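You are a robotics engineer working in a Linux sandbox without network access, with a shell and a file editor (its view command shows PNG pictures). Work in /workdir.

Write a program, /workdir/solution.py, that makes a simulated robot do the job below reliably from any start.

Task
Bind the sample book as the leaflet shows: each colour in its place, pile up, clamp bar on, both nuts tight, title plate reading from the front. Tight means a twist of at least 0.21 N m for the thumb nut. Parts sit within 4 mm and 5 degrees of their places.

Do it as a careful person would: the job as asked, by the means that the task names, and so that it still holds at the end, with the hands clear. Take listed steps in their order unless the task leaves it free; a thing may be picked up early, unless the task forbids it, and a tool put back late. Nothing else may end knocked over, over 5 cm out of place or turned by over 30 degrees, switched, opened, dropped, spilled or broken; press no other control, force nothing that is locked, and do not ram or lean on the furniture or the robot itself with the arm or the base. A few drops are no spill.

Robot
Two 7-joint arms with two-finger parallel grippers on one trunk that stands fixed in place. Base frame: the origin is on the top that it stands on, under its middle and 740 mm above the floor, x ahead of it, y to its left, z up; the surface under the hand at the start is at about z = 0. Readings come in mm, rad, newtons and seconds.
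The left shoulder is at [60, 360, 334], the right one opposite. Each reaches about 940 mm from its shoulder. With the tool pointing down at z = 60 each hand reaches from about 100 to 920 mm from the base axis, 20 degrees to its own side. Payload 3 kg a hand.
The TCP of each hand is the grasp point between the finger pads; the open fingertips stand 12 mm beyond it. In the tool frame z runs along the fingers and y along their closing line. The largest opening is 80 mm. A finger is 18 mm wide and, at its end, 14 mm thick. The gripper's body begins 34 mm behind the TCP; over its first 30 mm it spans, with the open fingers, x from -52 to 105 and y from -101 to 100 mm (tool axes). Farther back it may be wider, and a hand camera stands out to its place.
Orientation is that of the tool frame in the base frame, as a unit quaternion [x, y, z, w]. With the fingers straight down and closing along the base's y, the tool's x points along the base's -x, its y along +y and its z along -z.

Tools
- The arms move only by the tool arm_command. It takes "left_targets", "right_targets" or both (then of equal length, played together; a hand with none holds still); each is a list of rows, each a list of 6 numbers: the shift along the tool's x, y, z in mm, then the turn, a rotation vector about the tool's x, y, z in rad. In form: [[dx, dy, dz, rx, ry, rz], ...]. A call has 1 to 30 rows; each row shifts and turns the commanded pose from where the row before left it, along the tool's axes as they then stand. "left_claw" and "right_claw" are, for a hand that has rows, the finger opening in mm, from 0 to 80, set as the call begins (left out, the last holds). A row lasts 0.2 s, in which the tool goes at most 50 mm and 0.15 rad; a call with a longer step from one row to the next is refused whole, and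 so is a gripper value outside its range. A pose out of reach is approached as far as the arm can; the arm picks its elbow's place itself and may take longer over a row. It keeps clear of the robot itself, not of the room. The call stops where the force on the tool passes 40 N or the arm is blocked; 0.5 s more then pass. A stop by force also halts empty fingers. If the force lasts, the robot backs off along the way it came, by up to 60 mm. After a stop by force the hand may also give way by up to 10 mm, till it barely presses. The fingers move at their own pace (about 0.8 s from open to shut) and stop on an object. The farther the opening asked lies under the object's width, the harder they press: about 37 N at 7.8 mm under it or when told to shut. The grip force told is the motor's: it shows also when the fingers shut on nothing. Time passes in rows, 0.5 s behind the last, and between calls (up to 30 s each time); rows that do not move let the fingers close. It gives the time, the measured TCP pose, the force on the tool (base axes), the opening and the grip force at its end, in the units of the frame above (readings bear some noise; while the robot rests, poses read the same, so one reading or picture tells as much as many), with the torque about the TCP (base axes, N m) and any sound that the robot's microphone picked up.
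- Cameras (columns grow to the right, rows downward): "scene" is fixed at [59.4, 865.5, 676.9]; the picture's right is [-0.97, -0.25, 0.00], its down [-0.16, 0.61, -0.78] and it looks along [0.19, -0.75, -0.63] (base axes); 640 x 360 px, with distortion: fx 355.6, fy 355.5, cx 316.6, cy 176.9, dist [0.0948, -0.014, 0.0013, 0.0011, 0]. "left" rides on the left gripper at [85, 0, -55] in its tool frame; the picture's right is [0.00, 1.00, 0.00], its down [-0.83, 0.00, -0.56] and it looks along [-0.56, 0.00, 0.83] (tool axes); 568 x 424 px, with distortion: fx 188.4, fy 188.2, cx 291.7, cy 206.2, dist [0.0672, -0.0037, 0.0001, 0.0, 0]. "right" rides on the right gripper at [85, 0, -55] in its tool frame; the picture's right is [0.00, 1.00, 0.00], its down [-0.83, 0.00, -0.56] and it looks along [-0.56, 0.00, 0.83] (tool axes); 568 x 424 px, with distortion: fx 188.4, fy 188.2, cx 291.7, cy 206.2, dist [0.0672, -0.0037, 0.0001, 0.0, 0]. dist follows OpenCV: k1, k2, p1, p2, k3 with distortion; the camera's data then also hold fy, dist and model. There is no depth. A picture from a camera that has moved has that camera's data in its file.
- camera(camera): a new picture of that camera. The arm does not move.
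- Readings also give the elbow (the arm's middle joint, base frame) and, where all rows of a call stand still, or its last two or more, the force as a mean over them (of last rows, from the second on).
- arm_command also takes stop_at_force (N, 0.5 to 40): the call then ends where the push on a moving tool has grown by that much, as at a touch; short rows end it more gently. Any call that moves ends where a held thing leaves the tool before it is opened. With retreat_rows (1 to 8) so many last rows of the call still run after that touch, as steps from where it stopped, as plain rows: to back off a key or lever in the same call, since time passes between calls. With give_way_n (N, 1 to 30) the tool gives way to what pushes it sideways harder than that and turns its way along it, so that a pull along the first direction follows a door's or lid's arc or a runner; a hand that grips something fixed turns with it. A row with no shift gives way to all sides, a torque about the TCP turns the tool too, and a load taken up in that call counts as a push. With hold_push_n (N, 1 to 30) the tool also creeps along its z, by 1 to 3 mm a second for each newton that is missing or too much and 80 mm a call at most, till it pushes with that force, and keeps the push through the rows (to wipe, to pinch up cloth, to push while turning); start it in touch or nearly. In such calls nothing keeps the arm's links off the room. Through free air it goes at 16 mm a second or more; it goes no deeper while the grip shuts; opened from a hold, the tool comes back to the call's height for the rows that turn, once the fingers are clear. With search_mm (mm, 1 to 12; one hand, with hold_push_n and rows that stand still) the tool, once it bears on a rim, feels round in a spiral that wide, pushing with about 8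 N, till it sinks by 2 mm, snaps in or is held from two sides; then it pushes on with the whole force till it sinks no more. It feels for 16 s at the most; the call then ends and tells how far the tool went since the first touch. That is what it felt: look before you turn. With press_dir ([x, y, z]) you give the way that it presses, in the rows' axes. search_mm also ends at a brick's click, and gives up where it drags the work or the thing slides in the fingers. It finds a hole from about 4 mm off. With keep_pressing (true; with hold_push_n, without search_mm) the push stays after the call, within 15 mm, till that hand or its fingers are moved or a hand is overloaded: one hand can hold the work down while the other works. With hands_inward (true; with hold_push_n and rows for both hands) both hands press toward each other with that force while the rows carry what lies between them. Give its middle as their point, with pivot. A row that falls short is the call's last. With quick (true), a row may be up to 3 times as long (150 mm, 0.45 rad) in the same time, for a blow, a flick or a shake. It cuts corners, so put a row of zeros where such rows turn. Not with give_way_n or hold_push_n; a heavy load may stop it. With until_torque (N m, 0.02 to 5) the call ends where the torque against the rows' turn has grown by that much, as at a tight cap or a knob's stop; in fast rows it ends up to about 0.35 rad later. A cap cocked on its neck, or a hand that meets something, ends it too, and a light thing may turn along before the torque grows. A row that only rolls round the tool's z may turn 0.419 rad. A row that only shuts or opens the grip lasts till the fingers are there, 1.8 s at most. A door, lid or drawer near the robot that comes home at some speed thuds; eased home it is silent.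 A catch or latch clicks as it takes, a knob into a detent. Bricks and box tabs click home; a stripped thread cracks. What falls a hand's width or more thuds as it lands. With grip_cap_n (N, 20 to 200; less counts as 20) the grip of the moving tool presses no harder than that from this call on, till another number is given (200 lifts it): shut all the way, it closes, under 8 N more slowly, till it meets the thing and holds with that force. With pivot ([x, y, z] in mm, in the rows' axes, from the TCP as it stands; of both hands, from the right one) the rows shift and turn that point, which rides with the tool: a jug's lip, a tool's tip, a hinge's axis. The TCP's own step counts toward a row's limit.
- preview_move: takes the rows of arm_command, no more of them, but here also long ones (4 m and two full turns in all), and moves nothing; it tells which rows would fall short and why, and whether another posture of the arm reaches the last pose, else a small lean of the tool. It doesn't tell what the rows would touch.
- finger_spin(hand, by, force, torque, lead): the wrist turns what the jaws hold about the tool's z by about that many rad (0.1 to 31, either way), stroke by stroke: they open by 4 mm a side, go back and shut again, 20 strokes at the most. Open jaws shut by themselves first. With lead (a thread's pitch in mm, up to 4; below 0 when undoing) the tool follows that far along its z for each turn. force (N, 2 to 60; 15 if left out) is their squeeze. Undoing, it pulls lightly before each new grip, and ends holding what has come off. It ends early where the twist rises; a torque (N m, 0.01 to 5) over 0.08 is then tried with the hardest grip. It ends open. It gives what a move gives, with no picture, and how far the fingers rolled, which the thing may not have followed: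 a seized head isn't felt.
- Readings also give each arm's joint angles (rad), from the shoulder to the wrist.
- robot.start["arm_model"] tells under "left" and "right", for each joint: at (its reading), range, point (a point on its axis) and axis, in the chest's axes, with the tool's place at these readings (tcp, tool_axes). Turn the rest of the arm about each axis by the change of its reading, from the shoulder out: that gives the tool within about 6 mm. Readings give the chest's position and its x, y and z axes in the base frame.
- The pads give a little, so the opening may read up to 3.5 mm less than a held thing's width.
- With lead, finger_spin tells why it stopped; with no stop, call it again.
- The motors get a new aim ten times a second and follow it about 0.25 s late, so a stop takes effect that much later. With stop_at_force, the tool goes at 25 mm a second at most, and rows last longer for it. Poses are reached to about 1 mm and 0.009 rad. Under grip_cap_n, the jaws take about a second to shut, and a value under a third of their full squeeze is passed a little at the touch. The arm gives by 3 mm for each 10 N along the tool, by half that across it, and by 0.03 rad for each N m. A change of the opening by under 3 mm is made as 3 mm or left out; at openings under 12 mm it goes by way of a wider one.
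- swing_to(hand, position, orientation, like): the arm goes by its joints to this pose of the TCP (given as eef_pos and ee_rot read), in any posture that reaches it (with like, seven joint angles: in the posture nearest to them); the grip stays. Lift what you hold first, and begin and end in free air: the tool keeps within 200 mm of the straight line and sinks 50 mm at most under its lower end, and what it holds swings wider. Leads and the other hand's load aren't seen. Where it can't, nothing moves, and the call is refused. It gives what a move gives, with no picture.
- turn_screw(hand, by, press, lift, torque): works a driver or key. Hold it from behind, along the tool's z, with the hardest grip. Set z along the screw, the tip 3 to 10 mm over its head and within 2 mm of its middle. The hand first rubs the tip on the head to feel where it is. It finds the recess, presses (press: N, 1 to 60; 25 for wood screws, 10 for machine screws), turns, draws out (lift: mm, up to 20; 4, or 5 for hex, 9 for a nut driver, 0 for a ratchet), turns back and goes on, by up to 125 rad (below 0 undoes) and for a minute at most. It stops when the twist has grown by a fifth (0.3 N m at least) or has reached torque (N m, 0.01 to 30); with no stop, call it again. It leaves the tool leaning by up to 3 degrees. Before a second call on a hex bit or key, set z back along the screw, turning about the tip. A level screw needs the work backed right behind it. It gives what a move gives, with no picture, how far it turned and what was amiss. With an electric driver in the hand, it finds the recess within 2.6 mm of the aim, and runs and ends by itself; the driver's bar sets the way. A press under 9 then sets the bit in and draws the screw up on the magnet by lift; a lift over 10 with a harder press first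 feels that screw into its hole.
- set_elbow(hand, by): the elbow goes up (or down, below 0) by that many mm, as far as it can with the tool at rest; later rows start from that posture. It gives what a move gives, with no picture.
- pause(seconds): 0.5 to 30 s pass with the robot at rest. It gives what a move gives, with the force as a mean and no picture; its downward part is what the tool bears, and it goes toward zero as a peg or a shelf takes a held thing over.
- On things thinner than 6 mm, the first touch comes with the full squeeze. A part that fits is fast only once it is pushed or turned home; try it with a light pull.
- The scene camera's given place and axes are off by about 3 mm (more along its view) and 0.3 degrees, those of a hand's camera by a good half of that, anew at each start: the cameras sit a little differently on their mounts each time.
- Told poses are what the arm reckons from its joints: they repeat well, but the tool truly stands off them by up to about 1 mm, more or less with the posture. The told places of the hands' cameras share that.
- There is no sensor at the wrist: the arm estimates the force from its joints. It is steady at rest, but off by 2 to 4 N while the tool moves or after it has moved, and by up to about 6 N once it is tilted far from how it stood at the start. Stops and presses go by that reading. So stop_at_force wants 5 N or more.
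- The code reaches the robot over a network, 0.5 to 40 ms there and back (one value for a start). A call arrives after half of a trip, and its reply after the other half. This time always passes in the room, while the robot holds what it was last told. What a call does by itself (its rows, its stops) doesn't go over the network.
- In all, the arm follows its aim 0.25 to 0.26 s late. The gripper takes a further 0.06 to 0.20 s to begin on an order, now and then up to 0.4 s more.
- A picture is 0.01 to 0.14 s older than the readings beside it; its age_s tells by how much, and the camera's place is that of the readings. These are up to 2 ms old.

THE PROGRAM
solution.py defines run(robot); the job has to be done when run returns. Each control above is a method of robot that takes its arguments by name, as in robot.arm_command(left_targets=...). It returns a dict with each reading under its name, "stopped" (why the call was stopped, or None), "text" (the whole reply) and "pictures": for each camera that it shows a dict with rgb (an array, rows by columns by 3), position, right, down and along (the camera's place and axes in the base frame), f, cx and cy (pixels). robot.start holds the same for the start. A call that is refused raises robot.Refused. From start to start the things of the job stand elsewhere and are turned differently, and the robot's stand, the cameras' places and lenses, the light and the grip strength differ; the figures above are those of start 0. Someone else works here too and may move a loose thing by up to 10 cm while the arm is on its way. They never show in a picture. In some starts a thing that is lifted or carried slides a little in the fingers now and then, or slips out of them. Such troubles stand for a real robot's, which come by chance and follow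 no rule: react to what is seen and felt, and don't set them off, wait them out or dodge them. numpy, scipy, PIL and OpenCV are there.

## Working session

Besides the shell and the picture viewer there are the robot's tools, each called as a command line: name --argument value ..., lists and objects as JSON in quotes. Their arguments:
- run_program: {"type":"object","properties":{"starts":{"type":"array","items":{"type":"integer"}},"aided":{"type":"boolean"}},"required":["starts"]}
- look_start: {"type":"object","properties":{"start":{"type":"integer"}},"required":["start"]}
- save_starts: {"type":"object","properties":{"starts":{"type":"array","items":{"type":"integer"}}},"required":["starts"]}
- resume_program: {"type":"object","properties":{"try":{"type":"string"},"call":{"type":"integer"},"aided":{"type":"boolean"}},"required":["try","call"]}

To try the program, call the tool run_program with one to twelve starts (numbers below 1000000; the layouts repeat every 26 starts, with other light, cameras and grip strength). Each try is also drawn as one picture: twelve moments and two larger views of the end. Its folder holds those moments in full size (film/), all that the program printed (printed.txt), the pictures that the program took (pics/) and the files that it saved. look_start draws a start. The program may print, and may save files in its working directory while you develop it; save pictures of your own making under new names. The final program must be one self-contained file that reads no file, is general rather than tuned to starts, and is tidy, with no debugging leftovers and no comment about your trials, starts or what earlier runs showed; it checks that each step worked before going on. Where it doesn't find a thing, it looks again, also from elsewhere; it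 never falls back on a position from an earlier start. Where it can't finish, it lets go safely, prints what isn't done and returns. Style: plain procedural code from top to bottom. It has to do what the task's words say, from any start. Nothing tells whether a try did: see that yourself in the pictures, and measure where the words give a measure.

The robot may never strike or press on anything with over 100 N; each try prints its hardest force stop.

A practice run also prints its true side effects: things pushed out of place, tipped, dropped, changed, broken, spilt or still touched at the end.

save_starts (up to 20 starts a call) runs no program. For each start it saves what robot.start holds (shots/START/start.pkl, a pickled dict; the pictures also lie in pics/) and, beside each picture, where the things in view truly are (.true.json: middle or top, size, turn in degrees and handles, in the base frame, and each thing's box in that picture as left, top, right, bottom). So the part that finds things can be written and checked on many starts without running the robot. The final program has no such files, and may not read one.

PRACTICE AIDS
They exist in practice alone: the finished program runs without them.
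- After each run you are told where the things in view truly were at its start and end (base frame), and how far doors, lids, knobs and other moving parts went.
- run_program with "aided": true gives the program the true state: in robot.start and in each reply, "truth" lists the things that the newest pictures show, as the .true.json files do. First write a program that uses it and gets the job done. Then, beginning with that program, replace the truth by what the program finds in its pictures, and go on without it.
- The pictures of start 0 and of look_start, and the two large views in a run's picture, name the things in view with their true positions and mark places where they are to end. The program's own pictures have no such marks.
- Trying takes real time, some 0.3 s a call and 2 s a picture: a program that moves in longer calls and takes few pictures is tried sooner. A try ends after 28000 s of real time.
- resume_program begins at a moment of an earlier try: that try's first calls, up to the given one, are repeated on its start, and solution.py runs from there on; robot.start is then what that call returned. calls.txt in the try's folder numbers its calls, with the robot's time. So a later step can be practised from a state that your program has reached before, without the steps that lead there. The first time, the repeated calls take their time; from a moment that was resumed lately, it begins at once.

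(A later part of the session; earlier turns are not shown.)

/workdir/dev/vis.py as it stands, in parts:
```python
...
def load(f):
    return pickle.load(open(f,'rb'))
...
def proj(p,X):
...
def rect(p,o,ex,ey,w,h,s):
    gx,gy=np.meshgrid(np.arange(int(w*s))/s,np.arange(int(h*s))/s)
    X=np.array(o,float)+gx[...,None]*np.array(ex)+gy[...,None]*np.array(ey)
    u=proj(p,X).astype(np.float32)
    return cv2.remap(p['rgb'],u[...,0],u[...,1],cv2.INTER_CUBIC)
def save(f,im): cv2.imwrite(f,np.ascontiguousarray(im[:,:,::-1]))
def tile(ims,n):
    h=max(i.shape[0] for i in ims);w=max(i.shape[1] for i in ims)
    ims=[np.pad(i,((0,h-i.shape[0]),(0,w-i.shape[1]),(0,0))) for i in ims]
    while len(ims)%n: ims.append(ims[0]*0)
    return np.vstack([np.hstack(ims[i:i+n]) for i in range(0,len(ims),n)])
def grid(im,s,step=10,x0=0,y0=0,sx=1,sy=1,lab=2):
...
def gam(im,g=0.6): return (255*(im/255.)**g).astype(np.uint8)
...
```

run_program --starts '[1]'

```text
start 1: the program ran to its end; ended at 66 s after 71 calls; force stops 0; side effects: wj swatch red is still touched; picture: runs/005_start1/film.png
truly, at the start (base frame, mm): grey swatch middle [436.0, -66.0, 5.0], turned -88.0 degrees; brown swatch middle [395.0, 247.0, 5.0], turned -85.0 degrees; red swatch middle [423.0, 333.0, 5.0], turned -94.0 degrees; blue swatch middle [391.0, -211.0, 5.0], turned -86.0 degrees; beige swatch middle [557.0, -241.0, 5.0], turned 16.0 degrees; orange swatch middle [591.0, 460.0, 5.0], turned -47.0 degrees; green swatch middle [274.0, -78.0, 5.0], turned -112.0 degrees; purple swatch middle [179.0, 238.0, 5.0], turned -6.0 degrees; black swatch middle [137.0, 121.0, 5.0], turned 17.0 degrees; yellow swatch middle [150.0, -157.0, 5.0], turned 118.0 degrees; clamp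 bar middle [385.0, 560.0, 5.0], turned -89.0 degrees; title plate middle [398.0, -356.0, 7.0], turned -50.0 degrees; thumb nut middle [311.0, 373.0, 8.0], turned 156.0 degrees; thumb nut middle [307.0, -309.0, 8.0], turned 15.0 degrees; leaflet middle [629.0, 85.0, 133.0], turned -90.0 degrees; sample board middle [340.0, 85.0, 39.0], turned -90.0 degrees
truly, at the end (base frame, mm): grey swatch middle [436.0, -66.0, 5.0], turned -88.0 degrees; brown swatch middle [395.0, 247.0, 5.0], turned -85.0 degrees; red swatch middle [373.0, 128.0, 89.0], turned -90.0 degrees; blue swatch middle [391.0, -211.0, 5.0], turned -86.0 degrees; beige swatch middle [557.0, -241.0, 5.0], turned 16.0 degrees; orange swatch middle [591.0, 460.0, 5.0], turned -47.0 degrees; green swatch middle [274.0, -78.0, 5.0], turned -112.0 degrees; black swatch middle [137.0, 121.0, 5.0], turned 17.0 degrees; yellow swatch middle [150.0, -157.0, 5.0], turned 118.0 degrees; clamp bar middle [385.0, 560.0, 5.0], turned -89.0 degrees; title plate middle [398.0, -356.0, 7.0], turned -50.0 degrees; thumb nut middle [311.0, 373.0, 8.0], turned 156.0 degrees; thumb nut middle [307.0, -309.0, 8.0], turned 15.0 degrees; sample board middle [340.0, 85.0, 39.0], turned -90.0 degrees; leaflet middle [629.0, 85.0, 133.0], turned -90.0 degrees
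14, -0.07]
left_finger_gap: 67.8
left_grip_force: 0.1
left_joint angles: [0.031, 0.356, 0.009, 2.772, -0.143, 0.009, 0.108]
left_elbow: [247.0, 353.0, 602.0]
right_eef_pos: [450.1, -399.3, 349.7]
right_ee_rot: [0.0, 1.0, 0.0, -0.001]
right_wrist_force: [0.0, 1.2, -1.1]
right_ft_torque: [-0.33, 0.01, 0.0]
right_finger_gap: 80.0
right_grip_force: 0.0
right_joint angles: [-0.021, -0.494, -0.073, 2.519, -0.038, 1.119, -0.066]
right_elbow: [-18.1, -364.0, 650.8]
left joints allow a turn about the tool's z of: [4.538, -2.967]
chest position: [0.0, -0.1, 334.0]
chest axes: [[1.0, 0.0, 0.0], [0.0, 1.0, 0.0], [0.0, 0.0, 1.0]]
stopped in row 11 (left hand): the force on the tool changed by as much as was asked; the commanded pose now lies on the row's line, as far along as the tool got
cmd [0, 0, -2.5, 0, 0, 0] 1 {} -> [422.8, 332.7, 15.0] [0.037, 0.999, -0.001, 0.004] [0.5, 1.0, 0.2] 67.8 0.0 None 57.9
cmd [0, 0, 0, 0, 0, 0] 1 {'left_claw': 0} -> [422.7, 332.8, 14.8] [0.036, 0.999, -0.001, 0.003] [0.5, 0.9, 0.5] 55.0 45.0 None 59.4
clock: 59.4
left_eef_pos: [422.7, 332.8, 14.8]
left_ee_rot: [0.036, 0.999, -0.001, 0.003]
left_wrist_force: [0.5, 0.9, 0.5]
left_mean force: [0.51, 1.04, 0.34]
left_ft_torque: [-0.19, 0.13, -0.05]
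left_finger_gap: 55.0
left_grip_force: 45.0
left_joint angles: [0.026, 0.346, 0.014, 2.775, -0.141, 0.014, 0.106]
left_elbow: [245.0, 354.1, 602.8]
right_eef_pos: [450.1, -399.4, 349.7]
right_ee_rot: [0.0, 1.0, 0.0, -0.001]
right_wrist_force: [0.0, 1.3, -1.0]
right_mean force: [-0.02, 1.2, -0.93]
right_ft_torque: [-0.33, 0.04, 0.03]
right_finger_gap: 80.0
right_grip_force: 0.1
right_joint angles: [-0.021, -0.494, -0.073, 2.519, -0.038, 1.119, -0.066]
right_elbow: [-18.1, -364.0, 650.8]
left joints allow a turn about the tool's z of: [4.538, -2.967]
chest position: [0.0, -0.1, 334.0]
chest axes: [[1.0, 0.0, 0.0], [0.0, 1.0, 0.0], [0.0, 0.0, 1.0]]
cmd [0, 0, -10, 0, 0, 0] 4 {} -> [421.9, 333.1, 55.0] [0.036, 0.999, -0.003, 0.0] [0.8, 0.0, -0.2] 55.0 44.8 None 60.7
go left [340 333 100] err [ 0.6 -1.2 -0.6] [-0.006 -0.002  0.002] stop None q [2.154, 0.607, -1.67, 2.978, 1.257, 0.644, -0.717] F [0.9, 0.1, 0.7] clk 64.0 pics []
go left [340 128 100] err [ 0.2  0.6 -1.5] [ 0.004 -0.004 -0.002] stop None q [2.379, 0.709, -1.438, 2.728, 1.229, 0.749, -0.14] F [0.4, 0.4, 0.9] clk 65.5 pics []
go left [373 128 100] err [-0.3  0.3 -0.1] [0.    0.004 0.006] stop None q [2.232, 0.714, -1.393, 2.651, 1.196, 0.768, -0.171] F [-0.9, 1.4, 0.4] clk 66.3 pics []
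```

```bash
cd /workdir; grep -E "^(go|cmd)" runs/005_start1/printed.txt | cut -c1-175 | head -42; grep -vE "^(go|cmd|left_|right_|chest|clock)" runs/005_start1/printed.txt | cut -c1-900; cd dev; python3 - <<'E'
from vis import *
D='../runs/005_start1/'
ims=[load(D+n+'.pkl')['pic']['rgb'] for n in ['pole0','pole1','post0','post2','pre','grip','held','held2','held3']]
save('a.png',tile(ims,3))
E
```

```text
go right [ 450 -400  350] err [-0.3  0.5 -0.3] [ 0.002 -0.002  0.   ] stop None q [-0.019, -0.497, -0.075, 2.52, -0.037, 1.115, -0.07] F [0.8, 1.3, -0.5] clk 1.6 pics []
go left [450 146 250] err [-0.2 -0.1  0.4] [ 0.002 -0.006  0.002] stop None q [0.283, -0.201, 0.222, 2.52, 0.056, 0.815, 0.463] F [0.6, -0.4, 0.7] clk 2.9 pics []
go left [401.1  85.  179.2] err [-0.7  0.3  0.2] [-0.0016  0.0026  0.0023] stop None q [0.344, 0.068, 0.267, 2.384, 0.218, 0.993, 0.466] F [0.3, -0.6, 1.3] clk 4.1 pics []
go left [485.  85. 165.] err [-0.2 -0.3 -0.4] [ 0.     0.008 -0.004] stop None q [0.354, 0.148, 0.218, 2.368, -0.047, 0.634, 0.604] F [0.3, 0.7, -0.2] clk 5.3 pics []
go left [380.  134.2 151.1] err [ 0.5  0.  -0.2] [-0.001  -0.0029 -0.0012] stop None q [0.387, -0.124, 0.244, 2.798, 0.454, 0.393, 1.787] F [0.4, 0.0, 0.0] clk 8.2 pics []
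go left [380.   35.8 151.1] err [ 0.2 -0.4 -0.5] [ 0.0038  0.0001 -0.0014] stop None q [0.487, 0.108, 0.33, 2.449, -0.232, 0.737, -0.571] F [0.3, 1.3, 1.7] clk 13.3 pics []
go left [367.   72.1 191.1] err [-1.   0.6 -0.1] [-0.005  -0.0029 -0.    ] stop None q [0.522, -0.176, 0.262, 2.716, -0.202, 0.499, -2.012] F [1.0, -0.5, 0.1] clk 15.9 pics []
go left [440.   0. 205.] err [ 0.9 -0.2 -0.2] [0.0028 0.0028 0.0028] stop None q [0.471, 0.113, 0.288, 2.29, -0.045, 0.745, -0.777] F [-0.6, -0.5, 1.4] clk 18.6 pics []
go left [216.3  45.2 245. ] err [-1.2  0.9 -0.1] [-0.0015 -0.0062 -0.0023] stop None q [0.827, -0.513, 0.309, 2.805, 0.195, 0.834, -2.005] F [0.6, 0.2, 0.7] clk 21.2 pics []
go left [256.4 157.5 245. ] err [ 0.2 -0.1 -0.6] [-0.005   0.0111  0.0022] stop None q [0.658, -0.775, 0.162, 2.988, 0.154, 0.932, -1.936] F [1.1, -0.4, 1.3] clk 22.3 pics []
go left [330.  15. 195.] err [ 0.9 -0.4  0.1] [ 0.0028 -0.0028 -0.0014] stop None q [0.396, -0.11, 0.518, 2.583, 0.08, 0.658, -0.723] F [-0.9, 0.0, 1.0] clk 24.4 pics []
go left [470. 128. 145.] err [-0.3  0.9  0.2] [ 0.    -0.004  0.004] stop None q [0.18, 0.11, 0.325, 2.501, -0.072, 0.534, 0.569] F [0.4, -0.4, 1.6] clk 27.4 pics []
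go left [470. 128.  75.] err [-0.2 -0.5  0. ] [ 0.004 -0.002 -0.002] stop None q [0.227, 0.307, 0.255, 2.482, -0.223, 0.37, 0.677] F [0.3, 0.2, 1.8] clk 28.4 pics []
go left [470.  42.  75.] err [0.6 0.6 0.2] [0.    0.006 0.   ] stop None q [0.361, 0.401, 0.269, 2.318, -0.234, 0.45, 0.822] F [1.5, 1.1, 0.4] clk 29.5 pics []
go left [487.9  42.   54.9] err [-0.3 -0.3  0.1] [-0.0025 -0.0052 -0.0037] stop None q [0.243, 0.553, 0.358, 2.105, -0.07, 0.731, 0.623] F [-0.7, -0.1, 0.5] clk 30.4 pics []
go left [400 128 120] err [-0.6  0.4 -0.1] [0.002 0.    0.004] stop None q [0.206, 0.044, 0.386, 2.693, -0.044, 0.41, 0.635] F [1.4, 0.8, 0.8] clk 31.9 pics []
cmd [0, 0, 0, 0, 0, 0] 1 {} -> [399.7, 128.1, 119.8] [-0.002, 1.0, 0.001, -0.001] [1.5, 0.8, 0.8] 80.0 0.1 None 32.6
cmd [0, 0, 0, 0, 0, 0] 3 {} -> [399.7, 128.0, 119.8] [-0.002, 1.0, 0.001, -0.001] [1.5, 0.8, 0.8] 80.0 0.0 None 33.7
cmd [0.3, 0, 0, 0, 0, 0] 1 {} -> [399.7, 128.0, 119.8] [-0.002, 1.0, 0.001, -0.001] [1.6, 0.8, 0.9] 80.0 0.1 None 34.4
cmd [0.3, 0, 0, 0, 0, 0] 1 {} -> [399.7, 128.1, 119.8] [-0.002, 1.0, 0.001, -0.001] [1.5, 0.8, 0.8] 80.0 0.1 None 35.1
cmd [0.3, 0, 0, 0, 0, 0] 1 {} -> [399.0, 128.0, 120.2] [-0.002, 1.0, 0.001, -0.001] [1.4, 0.9, 1.3] 80.0 0.0 None 35.8
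cmd [0.3, 0, 0, 0, 0, 0] 1 {} -> [399.1, 128.0, 120.3] [-0.002, 1.0, 0.001, -0.001] [1.5, 0.9, 1.1] 80.0 0.0 None 36.5
cmd [-0.3, 0, 0, 0, 0, 0] 1 {} -> [399.1, 128.0, 120.3] [-0.002, 1.0, 0.001, -0.001] [1.5, 1.0, 1.1] 80.0 0.1 None 37.2
cmd [-0.3, 0, 0, 0, 0, 0] 1 {} -> [399.1, 128.0, 120.3] [-0.002, 1.0, 0.001, -0.001] [1.3, 0.9, 1.2] 80.0 0.1 None 38.0
cmd [-0.3, 0, 0, 0, 0, 0] 1 {} -> [399.1, 128.0, 120.3] [-0.002, 1.0, 0.001, -0.001] [1.4, 0.9, 1.2] 80.0 0.1 None 38.7
cmd [-1, 0, 0, 0, 0, 0] 1 {} -> [400.7, 127.5, 120.3] [-0.002, 1.0, 0.001, -0.001] [0.5, 0.7, 1.5] 80.0 0.0 None 39.4
cmd [0, 0.3, 0, 0, 0, 0] 1 {} -> [400.5, 127.9, 120.2] [-0.002, 1.0, 0.001, -0.001] [0.2, 0.5, 1.2] 80.0 0.0 None 40.1
cmd [0, 0.3, 0, 0, 0, 0] 1 {} -> [400.5, 127.9, 120.2] [-0.002, 1.0, 0.001, -0.001] [0.3, 0.5, 1.2] 80.0 0.0 None 40.8
cmd [0, 0.3, 0, 0, 0, 0] 1 {} -> [400.1, 128.6, 120.2] [-0.002, 1.0, 0.001, -0.001] [0.3, 0.1, 1.1] 80.0 0.0 None 41.5
cmd [0, -1, 0, 0, 0, 0] 1 {} -> [400.6, 127.5, 120.2] [-0.002, 1.0, 0.002, -0.001] [-0.1, 0.2, 1.1] 80.0 0.1 None 42.2
cmd [0, 0, 0, 0, 0, 0.004] 1 {} -> [400.5, 127.6, 120.1] [-0.002, 1.0, 0.001, -0.001] [0.0, 0.3, 1.1] 80.0 0.0 None 42.9
cmd [0, 0, 0, 0, 0, 0.004] 1 {} -> [400.5, 127.6, 120.1] [0.003, 1.0, 0.001, -0.001] [-0.1, 0.7, 0.8] 80.0 0.0 None 43.6
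cmd [0, 0, 0, 0, 0, 0.004] 1 {} -> [400.5, 127.6, 120.1] [0.003, 1.0, 0.001, -0.001] [0.0, 0.7, 0.8] 80.0 0.0 None 44.3
cmd [0, 0, 0, 0, 0, -0.012] 1 {} -> [400.5, 127.6, 120.1] [-0.002, 1.0, 0.001, -0.001] [0.3, 0.8, 0.8] 80.0 0.1 None 45.0
cmd [0, 0, 0, 0, 0, 0] 1 {} -> [400.5, 127.6, 120.1] [-0.002, 1.0, 0.001, -0.001] [0.3, 0.7, 0.7] 80.0 0.2 None 45.8
cmd [0, 0, 2, 0, 0, 0] 5 {} -> [400.4, 127.7, 109.9] [-0.002, 1.0, 0.002, -0.001] [0.7, 0.6, 0.5] 80.0 0.1 None 47.3
cmd [0, 0, 2, 0, 0, 0] 5 {} -> [400.8, 127.8, 100.5] [-0.001, 1.0, 0.002, -0.001] [0.7, 0.1, 0.6] 80.0 0.0 None 48.8
cmd [0, 0, -2, 0, 0, 0] 10 {} -> [400.7, 128.0, 120.3] [-0.002, 1.0, 0.001, -0.001] [-0.1, -1.1, 0.7] 80.0 0.0 None 51.3
go left [400 333 120] err [-0.5 -0.4 -0.3] [-0.002  0.002  0.002] stop None q [-0.014, -0.127, 0.105, 2.911, 0.044, 0.36, 0.051] F [1.5, -0.1, 0.9] clk 52.9 pics []
go left [423 333  60] err [1.1 0.1 0. ] [ 0.006  -0.0002 -0.0042] stop None q [-0.019, 0.164, 0.07, 2.813, -0.103, 0.164, 0.08] F [0.0, 0.6, 0.7] clk 53.8 pics []
go left [423 333  20] err [-0.4  0.1  0.1] [-0.0042 -0.0059 -0.0022] stop None q [0.016, 0.325, 0.021, 2.782, -0.141, 0.03, 0.105] F [0.6, 0.2, 1.5] clk 54.5 pics []
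cmd [0, 0, 1, 0, 0, 0] 14 {'stop_at_force': 6} -> [422.9, 332.6, 12.5] [0.037, 0.999, -0.001, 0.004] [1.2, 1.3, 1.9] 67.8 0.1 stopped in row 11 (left hand): the force on the t
{'stopped': None, 'text': 'every row is in reach', 'every row is in reach': '', 'pictures': {}}
left hand would fall short: row 1 (row 1: joint 4 at its end (1 is at the shoulder); short by 203.0 mm and 0.0 rad; no clear posture reaches the last pose from here)
every row is in reach
left hand would fall short: row 1 (row 1: the arm would meet the robot's body; short by 0.0 mm and 0.681 rad; another posture of the arm reaches the last pose)
left hand would fall short: row 1 (row 1: the arm would meet the robot's body; short by 78.0 mm and 0.0 rad; no clear posture reaches the last pose from here)
left joints allow a turn about the tool's z of: [4.538, -2.967]
stopped in row 11 (left hand): the force on the tool changed by as much as was asked; the commanded pose now lies on the row's line, as far along as the tool got
left joints allow a turn about the tool's z of: [4.538, -2.967]
```

View /workdir/dev/a.png

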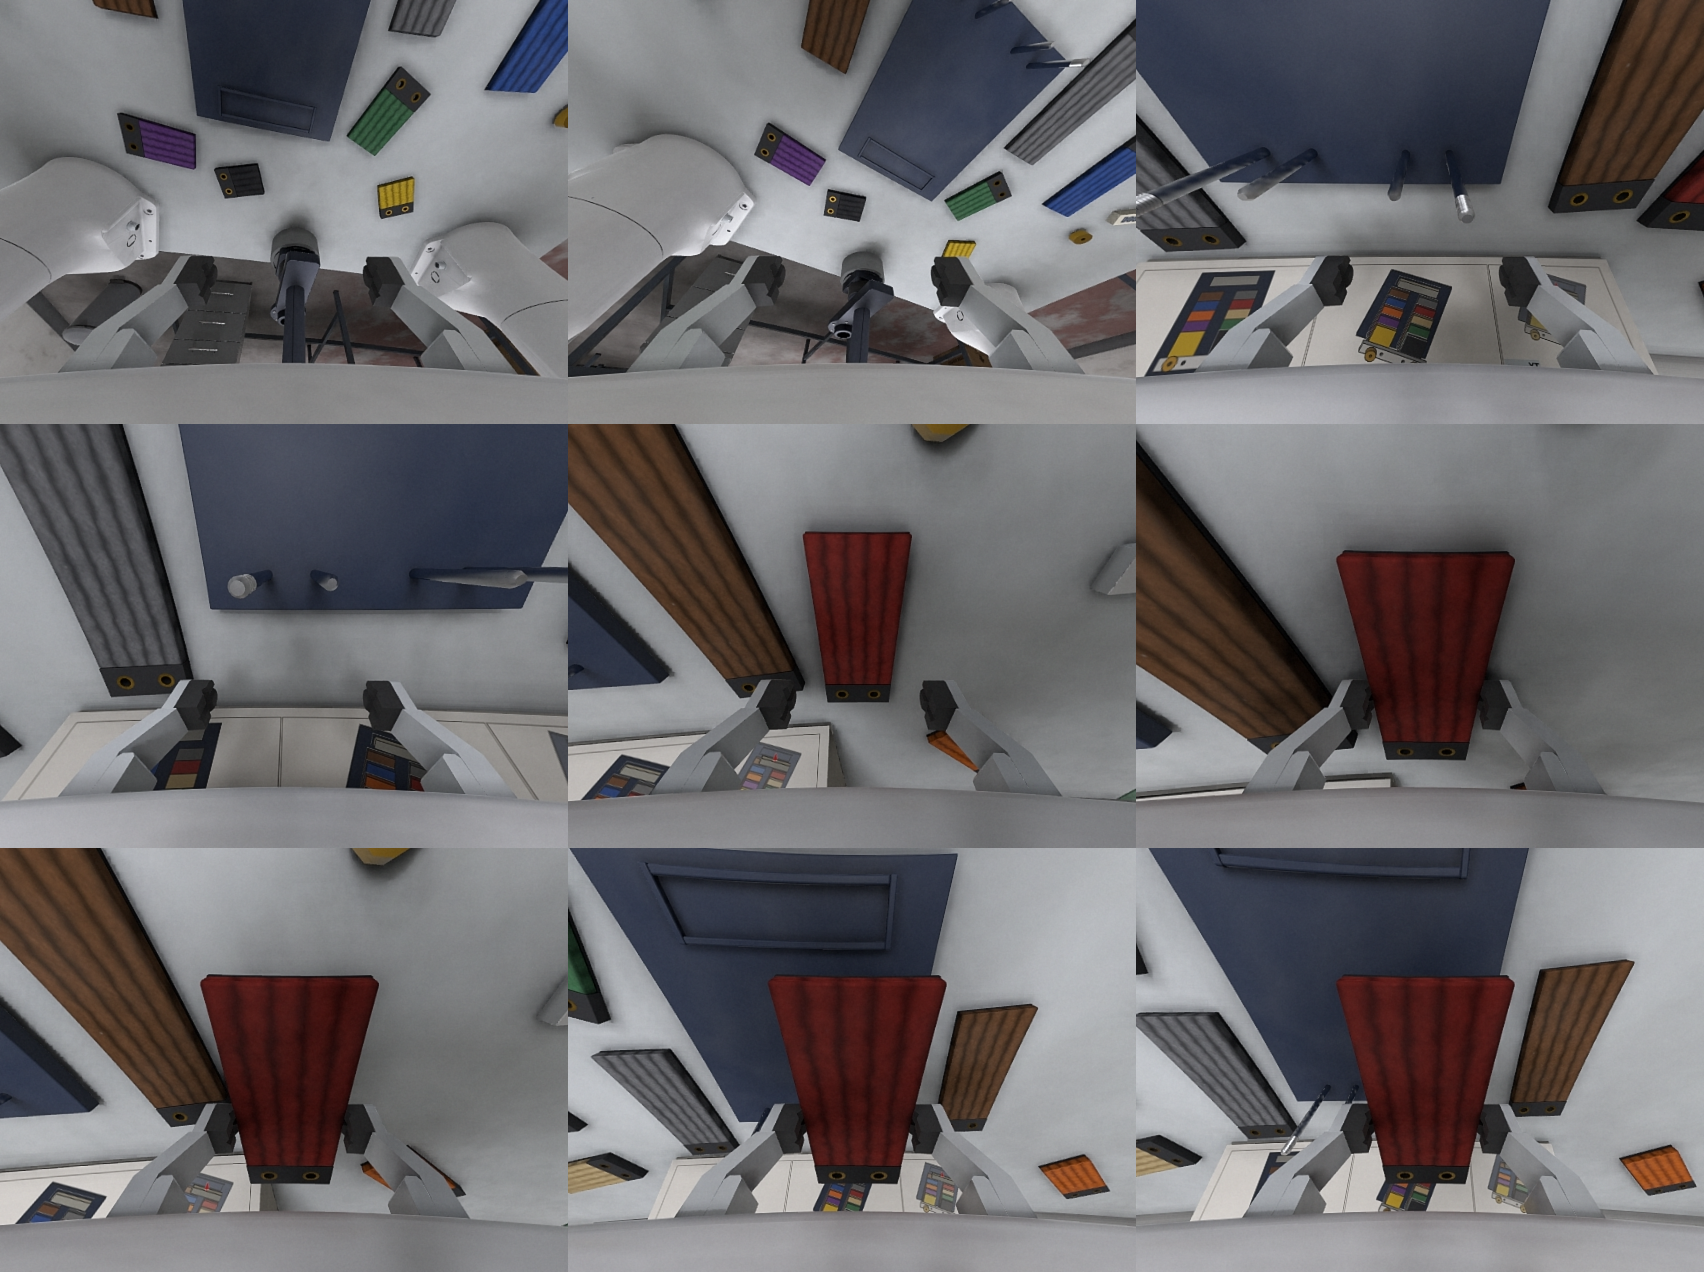

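```bash
cd /workdir/dev; python3 - <<'E'
from vis import *
D='../runs/005_start1/'
P={n:load(D+n+'.pkl')['pic'] for n in ['post0','post1','post2','held','cal2','cal3','cal4']}
P['board1']=load('../runs/004_start1/board1.pkl')['pic']
def side(p,y0,w,s=8):
    im=rect(p,[426.5,y0+w/2,90],[0,-1,0],[0,0,-1],w,90,s)
    return grid(gam(im,.8),s,5,y0+w/2-85,90,-1,-1)
a=side(P['post0'],128,60);b=side(P['post1'],42,60)
c=cv2.resize(gam(P['held']['rgb'][290:350,230:350]),None,fx=6,fy=6,interpolation=cv2.INTER_CUBIC)
d=cv2.resize(gam(P['post2']['rgb'][130:190,210:330]),None,fx=6,fy=6,interpolation=cv2.INTER_CUBIC)
save('a.png',np.hstack([a,b,np.vstack([c,d])]))
E
```

```text
(no output)
```

View /workdir/dev/a.png

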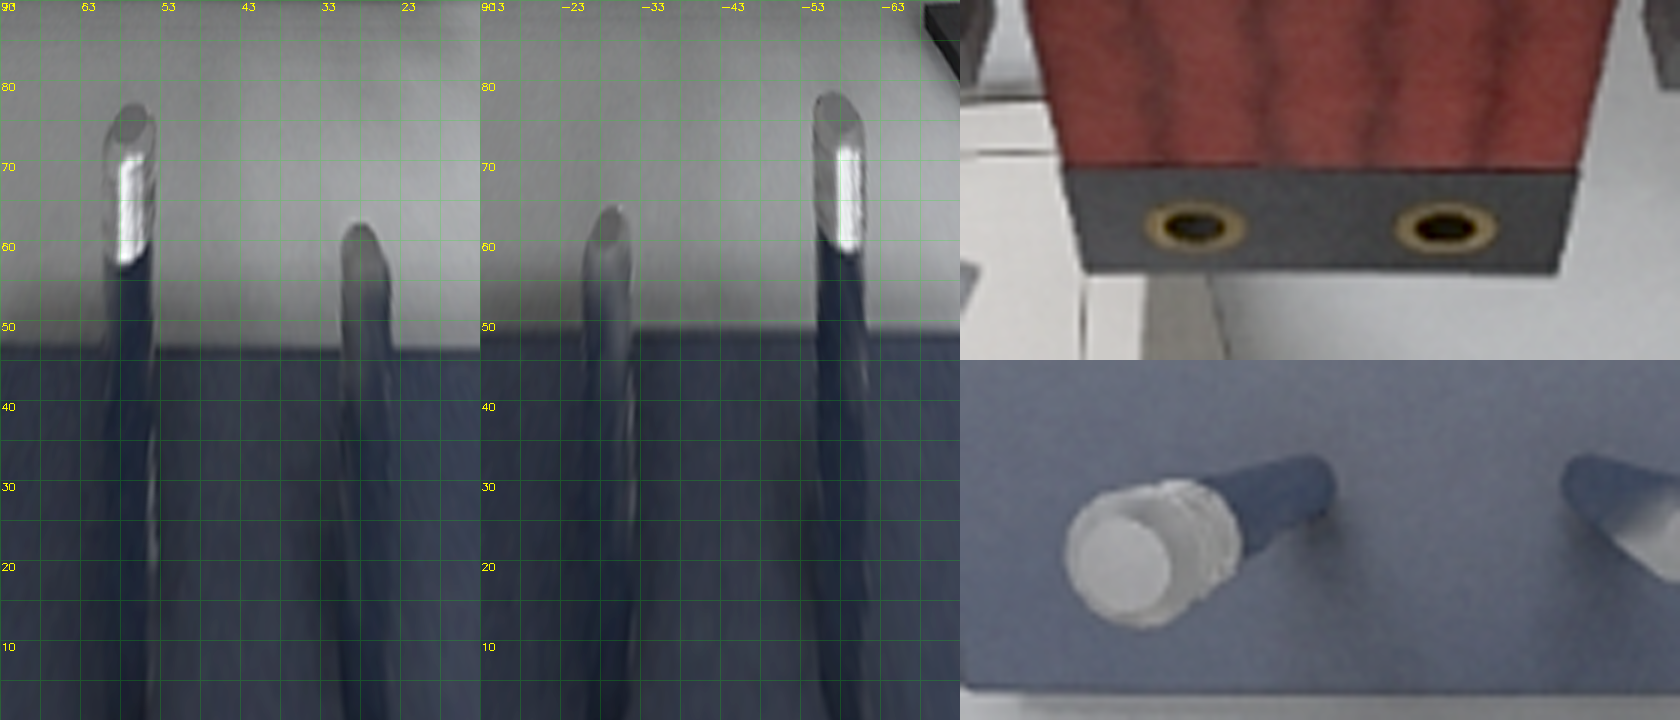

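```bash
cd /workdir/dev; cat > cal.py <<'E'
from vis import *
from scipy.optimize import least_squares
from scipy.spatial.transform import Rotation as Rot
def corr(p,d):
    q=dict(p)
    A=np.stack([p['right'],p['down'],p['along']],1)
    q['position']=p['position']+A@d[:3]
    A=A@Rot.from_rotvec(d[3:6]/1000).as_matrix()
    q['right'],q['down'],q['along']=A.T
    return q
def samp(g,u):
    return cv2.remap(g,u[...,0].astype(np.float32),u[...,1].astype(np.float32),cv2.INTER_CUBIC)
def gmask(u):
    x=np.abs(u[:,0]-291);y=u[:,1]
    return (u[:,0]>6)&(u[:,0]<561)&(y>6)&(y<355)&~((y>248)&(x>65)&(x<120+(y-248)*1.2))
def board_pts(b,cam,dims):
    W,L,T=dims
    c,s=np.cos(b[2]/1000),np.sin(b[2]/1000);R=np.array([[c,-s,0],[s,c,0],[0,0,1]])
    o=np.array([b[0],b[1],b[3]]);cl=R.T@(cam-o)
    X=[];N=[]
    for n,h,l in [((1,0),L/2,W/2),((-1,0),L/2,W/2),((0,1),W/2,L/2),((0,-1),W/2,L/2)]:
        n=np.array([*n,0.]);t=np.array([-n[1],n[0],0])
        z=0 if cl@n>h+0 else T
        a=np.linspace(-1,1,40)[:,None]*(l-8)
        X.append(n*h+a*t+[0,0,z]);N.append(np.tile(t,(40,1)))
    return np.vstack(X)@R.T+o,np.vstack(N)@R.T
def find(p,g,X,Tn,r):
    u=proj(p,X);v=proj(p,X+Tn*.5)-u
    n=np.stack([v[:,1],-v[:,0]],1);n/=np.linalg.norm(n,axis=1,keepdims=True)+1e-9
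    out=proj(p,X+np.cross(Tn,[0,0,1])*.5)-u
    n*=np.sign((n*out).sum(1))[:,None]
    s=np.arange(-r-1,r+1.01,.25)
    t=np.stack([-n[:,1],n[:,0]],1)
    pr=sum(samp(g,u[:,None]+s[None,:,None]*n[:,None]+k*t[:,None]) for k in (-1,0,1))/3
    gr=pr[:,4:]-pr[:,:-4];ss=s[2:-2]
    i=gr[:,1:-1].argmax(1)+1;k=np.arange(len(i))
    a,b,c=gr[k,i-1],gr[k,i],gr[k,i+1]
    off=ss[i]+.25*np.clip((a-c)/(2*(a-2*b+c)-1e-9),-1,1)
    ok=gmask(u)&(b>6)
    return u+off[:,None]*n,n,ok
if __name__=='__main__':
  import sys
  D='../runs/005_start1/'
  sets={'a':[D+'cal%d.pkl'%i for i in range(6)],'b':[D+n+'.pkl' for n in ['cal0','cal1','cal2','cal3','cal4','cal5','pole0','pole1','post0','post1','post2']]+['../runs/004_start1/board%d.pkl'%i for i in range(3)]}
  for name,free in [('a',0),('a',1),('b',0),('b',1),('b',2)]:
    Ps=[load(f)['pic'] for f in sets[name]]
    G=[cv2.GaussianBlur(p['rgb'].astype(np.float32).mean(2),(0,0),.6) for p in Ps]
    x=np.array([0,0,0,0,0,0,340,85,0,0,190,220,8.])
    fr=[0,1,2,3,4,5,6,7,8]+([9,12] if free>=1 else [])+([10,11] if free==2 else [])
    for r in [8,4,2,2]:
        ms=[find(corr(p,x[:6]),g,*board_pts(x[6:10],p['position'],x[10:]),r) for p,g in zip(Ps,G)]
        def res(y,sep=False):
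            z=x.copy();z[fr]=y
            o=[(((proj(corr(p,z[:6]),board_pts(z[6:10],p['position'],z[10:])[0])-m[0])*m[1]).sum(1))*m[2] for p,m in zip(Ps,ms)]
            return o if sep else np.concatenate(o)
        s=least_squares(res,x[fr],loss='cauchy',f_scale=r/6);x[fr]=s.x
    print(name,free,np.round(x,2))
    if name=='b' and free==2 or name=='a' and free==1:
      for o,m in zip(res(s.x,1),ms):
        print('   ',[ (round(float(np.median(o[i*40:i*40+40][m[2][i*40:i*40+40]])),2) if m[2][i*40:i*40+40].sum()>5 else None) for i in range(4)],round(float(np.median(np.abs(o[m[2]]))),2))
E
python3 cal.py
```

```text
a 0 [  0.45   0.85   2.54  -2.53   3.63  -6.27 338.75  84.53   2.32   0.
 190.   220.     8.  ]
a 1 [ 2.1000e-01  3.6700e+00 -1.8000e+00  3.8000e-01  4.9700e+00 -7.5300e+00
  3.3877e+02  8.4520e+01  4.0000e+00  1.7078e+02  1.9000e+02  2.2000e+02
 -1.5777e+02]
    [-0.22, -0.14, -0.23, -0.2] 0.21
    [0.01, None, 0.3, 0.41] 0.21
    [-0.17, -0.17, 0.05, 0.03] 0.18
    [0.11, 0.13, 0.43, 0.19] 0.17
    [-0.26, -0.06, 0.01, 0.16] 0.16
    [-0.71, -0.24, None, 0.05] 0.25
b 0 [ 2.9000e-01  1.2500e+00  2.4200e+00 -1.8400e+00  3.1300e+00 -3.5900e+00
  3.3866e+02  8.4760e+01 -2.4000e-01  0.0000e+00  1.9000e+02  2.2000e+02
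  8.0000e+00]
b 1 [ 2.6000e-01  2.7600e+00 -7.1000e-01 -1.6600e+00  3.7400e+00 -4.3100e+00
  3.3879e+02  8.4740e+01  5.5000e-01  8.9000e-01  1.9000e+02  2.2000e+02
  1.0660e+01]
b 2 [ 3.2000e-01  2.8700e+00 -3.0000e-01 -6.8000e-01  3.0700e+00 -3.8400e+00
  3.3872e+02  8.4830e+01 -6.1000e-01  3.2500e+00  1.9030e+02  2.2083e+02
  7.4500e+00]
    [-0.11, -0.05, 0.06, -0.63] 0.16
    [-0.17, None, -0.1, 0.51] 0.19
    [-0.05, -0.1, -0.11, -0.06] 0.16
    [0.28, 0.07, 0.77, -0.16] 0.19
    [0.08, -0.24, -0.08, 0.11] 0.23
    [-0.61, -0.0, None, -0.26] 0.2
    [None, 0.14, -0.04, 0.11] 0.12
    [-0.74, 0.52, -0.94, 0.85] 0.76
    [0.82, None, 0.26, 0.85] 0.8
    [0.06, None, -0.13, -0.12] 0.31
    [0.07, None, -1.56, 0.01] 0.12
    [0.03, -0.07, 0.3, -0.68] 0.21
    [-0.13, None, -0.38, 0.55] 0.38
    [0.07, -0.01, -0.15, 0.21] 0.13
```

```bash
cd /workdir
cat > dev/base1.py <<'E'
import numpy as np, pickle, json, time
from scipy.spatial.transform import Rotation as Rot
S={}
LOG=open('log.txt','w')
def log(*a): print(*a,file=LOG,flush=True)
SH={'left':np.array([60,360.]),'right':np.array([60,-360.])}
def note(r):
    S['r']=r
    return r
def pose(h):
    r=S['r']
    return np.array(r[h+'_eef_pos'],float), Rot.from_quat(r[h+'_ee_rot']).as_matrix()
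def down(yaw=0.,pitch=0.):
    R0=np.diag([-1.,1,-1])
    return Rot.from_euler('z',yaw,degrees=True).as_matrix()@R0@Rot.from_euler('y',pitch,degrees=True).as_matrix()
def rows_through(poses,step=45,turn=0.14):
    rows=[]
    for (p0,R0),(p1,R1) in zip(poses,poses[1:]):
        rv=Rot.from_matrix(R0.T@R1).as_rotvec()
        n=int(max(1,np.ceil(np.linalg.norm(p1-p0)/step),np.ceil(np.linalg.norm(rv)/turn)))
        R=R0
        for i in range(n):
            rows.append(list(R.T@(p1-p0)/n)+list(rv/n))
            R=R@Rot.from_rotvec(rv/n).as_matrix()
    return [[float(x) for x in r] for r in rows]
def wrap(a,lo=-180): return (a-lo)%360+lo
def tocyl(h,p,R):
    d=p[:2]-SH[h];th=np.degrees(np.arctan2(d[1],d[0]))
    y=R[:,1];yaw=np.degrees(np.arctan2(-y[0],y[1]))
    pitch=np.degrees(np.arctan2(R[2,0],-R[2,2]))
    return np.array([np.hypot(*d),th,p[2],wrap(yaw-th,-225 if h=='left' else -135),pitch])
def fromcyl(h,c):
    t=np.radians(c[1])
    return np.array([*(SH[h]+c[0]*np.array([np.cos(t),np.sin(t)])),c[2]]),down(c[1]+c[3],c[4])
def arc(h,c0,c1,n=None):
    d=np.abs(c1-c0)
    n=n or int(max(1,np.ceil(max(np.linalg.norm([d[0],d[2],np.radians(d[1])*max(c0[0],c1[0])])/44,np.hypot(abs(c1[1]+c1[3]-c0[1]-c0[3]),d[4])/7.8))))
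    return [fromcyl(h,c0+(c1-c0)*k/n) for k in range(1,n+1)]
def play(robot,h,poses,step=45,**kw):
    rows=rows_through([pose(h)]+poses,step)
    for i in range(0,len(rows),30):
        r=note(robot.arm_command(**{h+'_targets':rows[i:i+30]},**kw))
        if r['stopped']: break
    p1,R1=pose(h);p,R=poses[-1]
    log('go',h,np.round(p,1),'err',np.round(p1-p,1),np.round(Rot.from_matrix(R1@R.T).as_rotvec(),3),'stop',r['stopped'],'q',r[h+'_joint angles'],'F',r[h+'_wrist_force'],'gap',r[h+'_finger_gap'],'clk',r['clock'])
    return r
def go(robot,h,p,R,**kw): return play(robot,h,[(np.array(p,float),R)],**kw)
def goc(robot,h,c,**kw): return play(robot,h,arc(h,tocyl(h,*pose(h)),np.array(c,float)),**kw)
def shot(robot,h,name):
    r=robot.camera(camera=h)
    pickle.dump({'pic':r['pictures'][h],'r':{k:v for k,v in S['r'].items() if k!='pictures'},'truth':r.get('truth')},open(name+'.pkl','wb'))
    return r
E
cat dev/base1.py > solution.py; cat >> solution.py <<'E'
def run(robot):
    note(robot.start)
    sg={'left':1,'right':-1}
    T={}
    for h in sg:
        p,R=pose(h)
        go(robot,h,[p[0],p[1],380],R)
    for h in sg:
        goc(robot,h,[400,50*sg[h],360,0,0])
    for h in sg:
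        for i,th in enumerate([40,-10,-60]):
            goc(robot,h,[440,th*sg[h],360,0,18])
            r=shot(robot,h,f's_{h}{i}')
            for t in r['truth']: T[t['name']+(str(t['centre'][1]>0) if 'nut' in t['name'] else '')]=t
        b=np.array(T['sample board']['centre'][:2])
        c=tocyl(h,np.array([b[0]+20,b[1],230]),down())
        for i,psi in enumerate([0,80,-100]):
            goc(robot,h,[c[0],c[1],230,psi*sg[h],0])
            shot(robot,h,f'c_{h}{i}')
        goc(robot,h,[440,c[1],300,0,0])
        go(robot,h,[b[0]+165,b[1],285],down(0,-15))
        shot(robot,h,f'leaf_{h}')
        goc(robot,h,[440,c[1],330,0,0])
        goc(robot,h,[400,50*sg[h],360,0,0])
    json.dump(T,open('truth.json','w'))
    out=[]
    for name,t in T.items():
        if not any(k in name for k in ['swatch','nut','bar','plate']): continue
        for h in sg:
            for flip in (0,180):
                yaw=t['yaw']+(90 if 'swatch' in name else 0)+flip
                p=np.array([*t['centre'][:2],14.])
                c=tocyl(h,p,down(yaw))
                if c[0]>880: continue
                c0=tocyl(h,*pose(h))
                c1=np.array([max(c[0],330),c[1],200,c[3],0]);c2=c.copy();c2[2]=90
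                ps=[pose(h)]+arc(h,c0,c1,8)+arc(h,c1,c2,2)+arc(h,c2,c,1)
                rows=rows_through(ps,4000,7)
                try: txt=robot.preview_move(**{h+'_targets':rows})['text']
                except robot.Refused as e: txt='REF '+str(e)
                out.append((name,h,flip,[float(v) for v in c],t['centre'],txt))
    json.dump(out,open('reach.json','w'))
E
```

```text
(no output)
```

run_program --starts '[0,2]' --aided true

```text
start 0: the program ran to its end; ended at 68 s after 90 calls; force stops 0; side effects: none; picture: runs/006_start0/film.png
truly, at the start (base frame, mm): grey swatch middle [432.0, -229.0, 5.0], turned 3.0 degrees; brown swatch middle [429.0, 148.0, 5.0], turned -90.0 degrees; red swatch middle [396.0, 499.0, 5.0], turned -98.0 degrees; blue swatch middle [340.0, -309.0, 5.0], turned -175.0 degrees; beige swatch middle [554.0, -339.0, 5.0], turned -152.0 degrees; orange swatch middle [467.0, 328.0, 5.0], turned -89.0 degrees; black swatch middle [440.0, 241.0, 5.0], turned -71.0 degrees; yellow swatch middle [221.0, -203.0, 5.0], turned -34.0 degrees; clamp bar middle [348.0, 398.0, 5.0], turned -6.0 degrees; title plate middle [365.0, -505.0, 7.0], turned 125.0 degrees; thumb nut middle [304.0, 232.0, 8.0], turned 94.0 degrees; thumb nut middle [225.0, -293.0, 8.0], turned 59.0 degrees; leaflet middle [629.0, -15.0, 133.0], turned -90.0 degrees; sample board middle [340.0, -15.0, 39.0], turned -90.0 degrees
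truly, at the end (base frame, mm): grey swatch middle [432.0, -229.0, 5.0], turned 3.0 degrees; brown swatch middle [429.0, 148.0, 5.0], turned -90.0 degrees; red swatch middle [396.0, 499.0, 5.0], turned -98.0 degrees; blue swatch middle [340.0, -309.0, 5.0], turned -175.0 degrees; beige swatch middle [554.0, -339.0, 5.0], turned -152.0 degrees; orange swatch middle [467.0, 328.0, 5.0], turned -89.0 degrees; green swatch middle [148.0, -101.0, 5.0], turned -80.0 degrees; purple swatch middle [109.0, 46.0, 5.0], turned -36.0 degrees; black swatch middle [440.0, 241.0, 5.0], turned -71.0 degrees; yellow swatch middle [221.0, -203.0, 5.0], turned -34.0 degrees; clamp bar middle [348.0, 398.0, 5.0], turned -6.0 degrees; title plate middle [365.0, -505.0, 7.0], turned 125.0 degrees; thumb nut middle [304.0, 232.0, 8.0], turned 94.0 degrees

start 2: the program ran to its end; ended at 67 s after 86 calls; force stops 0; side effects: none; picture: runs/006_start2/film.png
truly, at the start (base frame, mm): grey swatch middle [415.0, 18.0, 5.0], turned -97.0 degrees; brown swatch middle [419.0, 344.0, 5.0], turned -85.0 degrees; red swatch middle [425.0, 447.0, 5.0], turned -70.0 degrees; blue swatch middle [397.0, -72.0, 5.0], turned -86.0 degrees; beige swatch middle [566.0, -93.0, 5.0], turned -93.0 degrees; orange swatch middle [444.0, 574.0, 5.0], turned -138.0 degrees; green swatch middle [306.0, -169.0, 5.0], turned 126.0 degrees; purple swatch middle [201.0, 450.0, 5.0], turned 85.0 degrees; black swatch middle [113.0, 161.0, 5.0], turned -65.0 degrees; yellow swatch middle [178.0, -7.0, 5.0], turned -64.0 degrees; clamp bar middle [298.0, 702.0, 5.0], turned 170.0 degrees; title plate middle [319.0, -273.0, 7.0], turned 172.0 degrees; thumb nut middle [198.0, 551.0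, 8.0], turned -95.0 degrees; thumb nut middle [292.0, -51.0, 8.0], turned -77.0 degrees; leaflet middle [623.0, 175.0, 133.0], turned -90.0 degrees; sample board middle [340.0, 185.0, 39.0], turned -90.0 degrees
truly, at the end (base frame, mm): grey swatch middle [415.0, 18.0, 5.0], turned -97.0 degrees; brown swatch middle [419.0, 344.0, 5.0], turned -85.0 degrees; red swatch middle [425.0, 447.0, 5.0], turned -70.0 degrees; blue swatch middle [397.0, -72.0, 5.0], turned -86.0 degrees; beige swatch middle [566.0, -93.0, 5.0], turned -93.0 degrees; orange swatch middle [444.0, 574.0, 5.0], turned -138.0 degrees; green swatch middle [306.0, -169.0, 5.0], turned 126.0 degrees; purple swatch middle [201.0, 450.0, 5.0], turned 85.0 degrees; black swatch middle [113.0, 161.0, 5.0], turned -65.0 degrees; yellow swatch middle [178.0, -7.0, 5.0], turned -64.0 degrees; clamp bar middle [298.0, 702.0, 5.0], turned 170.0 degrees; title plate middle [319.0, -273.0, 7.0], turned 172.0 degrees; thumb nut middle [198.0, 551.0, 8.0], turned -95.0 degrees; thumb nut middle [292.0, -51.0, 8.0], turned -77.0 degrees
```

```bash
cd /workdir; cut -c1-190 runs/006_start2/log.txt | grep -v "stop None" ; cat > dev/reach.py <<'E'
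import json,sys,glob,re
for f in sys.argv[1:]:
    o=json.load(open(f+'/reach.json'));print(f)
    for name,h,flip,c,ctr,txt in o:
        if txt!='every row is in reach':
            m=re.search(r'\(row (\d+): (.*?); short by (.*?) mm and (.*?) rad',txt)
            print('  ',name[:9],h[0],flip,[int(v) for v in c[:4]],[int(v) for v in ctr[:2]],m.groups() if m else txt[:150], txt[-45:])
E
python3 dev/reach.py runs/006_start0 runs/006_start2; cd dev; python3 - <<'E'
from vis import *
D='../runs/006_start2/'
ims=[load(D+n+'.pkl')['pic']['rgb'] for n in ['s_left0','s_left1','s_left2','s_right0','s_right1','s_right2','c_left1','c_right2','leaf_left']]
save('a.png',tile(ims,3))
E
```

```text
runs/006_start0
   beige swa l 0 [855, -54, 14, -7] [554, -339] ('8', 'the arm is stretched', '185.0', '0.227') lear posture reaches the last pose from here)
   beige swa l 180 [855, -54, 14, -187] [554, -339] ('8', 'the arm is stretched', '186.0', '0.593') lear posture reaches the last pose from here)
   yellow sw l 0 [585, -74, 14, 130] [221, -203] ('9', 'the arm would meet the other arm', '27.0', '0.0') her posture of the arm reaches the last pose)
   yellow sw r 0 [224, 44, 14, 11] [221, -203] ('10', 'joint 4 at its end (1 is at the shoulder)', '49.0', '0.0') her posture of the arm reaches the last pose)
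   yellow sw r 180 [224, 44, 14, 191] [221, -203] ('10', "the arm would meet the robot's body", '75.0', '0.0') her posture of the arm reaches the last pose)
   clamp bar l 180 [290, 7, 14, -193] [348, 398] ('11', 'joint 4 at its end (1 is at the shoulder)', '56.0', '0.0') her posture of the arm reaches the last pose)
   clamp bar r 0 [810, 69, 14, -75] [348, 398] ('8', 'the arm is stretched', '19.0', '0.017') [0.524, -0.052, 0.0] rad about the base axes)
   clamp bar r 180 [810, 69, 14, 104] [348, 398] ('8', 'the arm is stretched', '20.0', '0.052') [0.524, -0.052, 0.0] rad about the base axes)
   thumb nut l 0 [673, -75, 14, 134] [225, -293] ('8', 'the arm would meet the other arm', '80.0', '0.0') her posture of the arm reaches the last pose)
   thumb nut l 180 [673, -75, 14, -45] [225, -293] ('8', 'the arm would meet the other arm', '10.0', '0.017') her posture of the arm reaches the last pose)
   thumb nut r 0 [178, 22, 14, 36] [225, -293] ('9', 'joint 4 at its end (1 is at the shoulder)', '7.0', '0.0')  [-0.227, 0.14, 0.0] rad about the base axes)
   thumb nut r 180 [178, 22, 14, 216] [225, -293] ('9', "the arm would meet the robot's body", '25.0', '0.0') her posture of the arm reaches the last pose)
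   purple sw l 0 [317, -81, 14, -224] [109, 46] ('11', 'joint 1, 7 at its end (1 is at the shoulder)', '68.0', '0.0') her posture of the arm reaches the last pose)
runs/006_start2
   purple sw l 0 [167, 32, 14, -217] [201, 450] ('9', "the arm would meet the robot's body", '29.0', '0.0') her posture of the arm reaches the last pose)
   purple sw l 180 [167, 32, 14, -37] [201, 450] ('9', 'joint 4 at its end (1 is at the shoulder)', '11.0', '0.0') her posture of the arm reaches the last pose)
   purple sw r 0 [822, 80, 14, 94] [201, 450] ('8', 'the arm would meet the other arm', '100.0', '0.209') lear posture reaches the last pose from here)
   purple sw r 180 [822, 80, 14, -85] [201, 450] ('8', 'the arm would meet the other arm', '103.0', '0.035') lear posture reaches the last pose from here)
   black swa l 0 [205, -75, 14, 100] [113, 161] ('10', 'joint 4 at its end (1 is at the shoulder)', '70.0', '0.0') her posture of the arm reaches the last pose)
   black swa l 180 [205, -75, 14, -79] [113, 161] ('10', 'joint 4 at its end (1 is at the shoulder)', '70.0', '0.0') her posture of the arm reaches the last pose)
   black swa r 0 [523, 84, 14, -59] [113, 161] ('8', 'the arm would meet the other arm', '60.0', '0.052') her posture of the arm reaches the last pose)
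   black swa r 180 [523, 84, 14, 120] [113, 161] ('8', 'the arm would meet the other arm', '51.0', '0.192') her posture of the arm reaches the last pose)
   title pla r 0 [273, 18, 14, 153] [319, -273] ('11', 'joint 3, 7 at its end (1 is at the shoulder)', '20.0', '0.0') her posture of the arm reaches the last pose)
   thumb nut l 0 [235, 54, 14, -149] [198, 551] ('10', 'joint 4 at its end (1 is at the shoulder)', '35.0', '0.0') her posture of the arm reaches the last pose)
   thumb nut l 180 [235, 54, 14, 30] [198, 551] ('10', 'joint 4 at its end (1 is at the shoulder)', '35.0', '0.0') her posture of the arm reaches the last pose)
```

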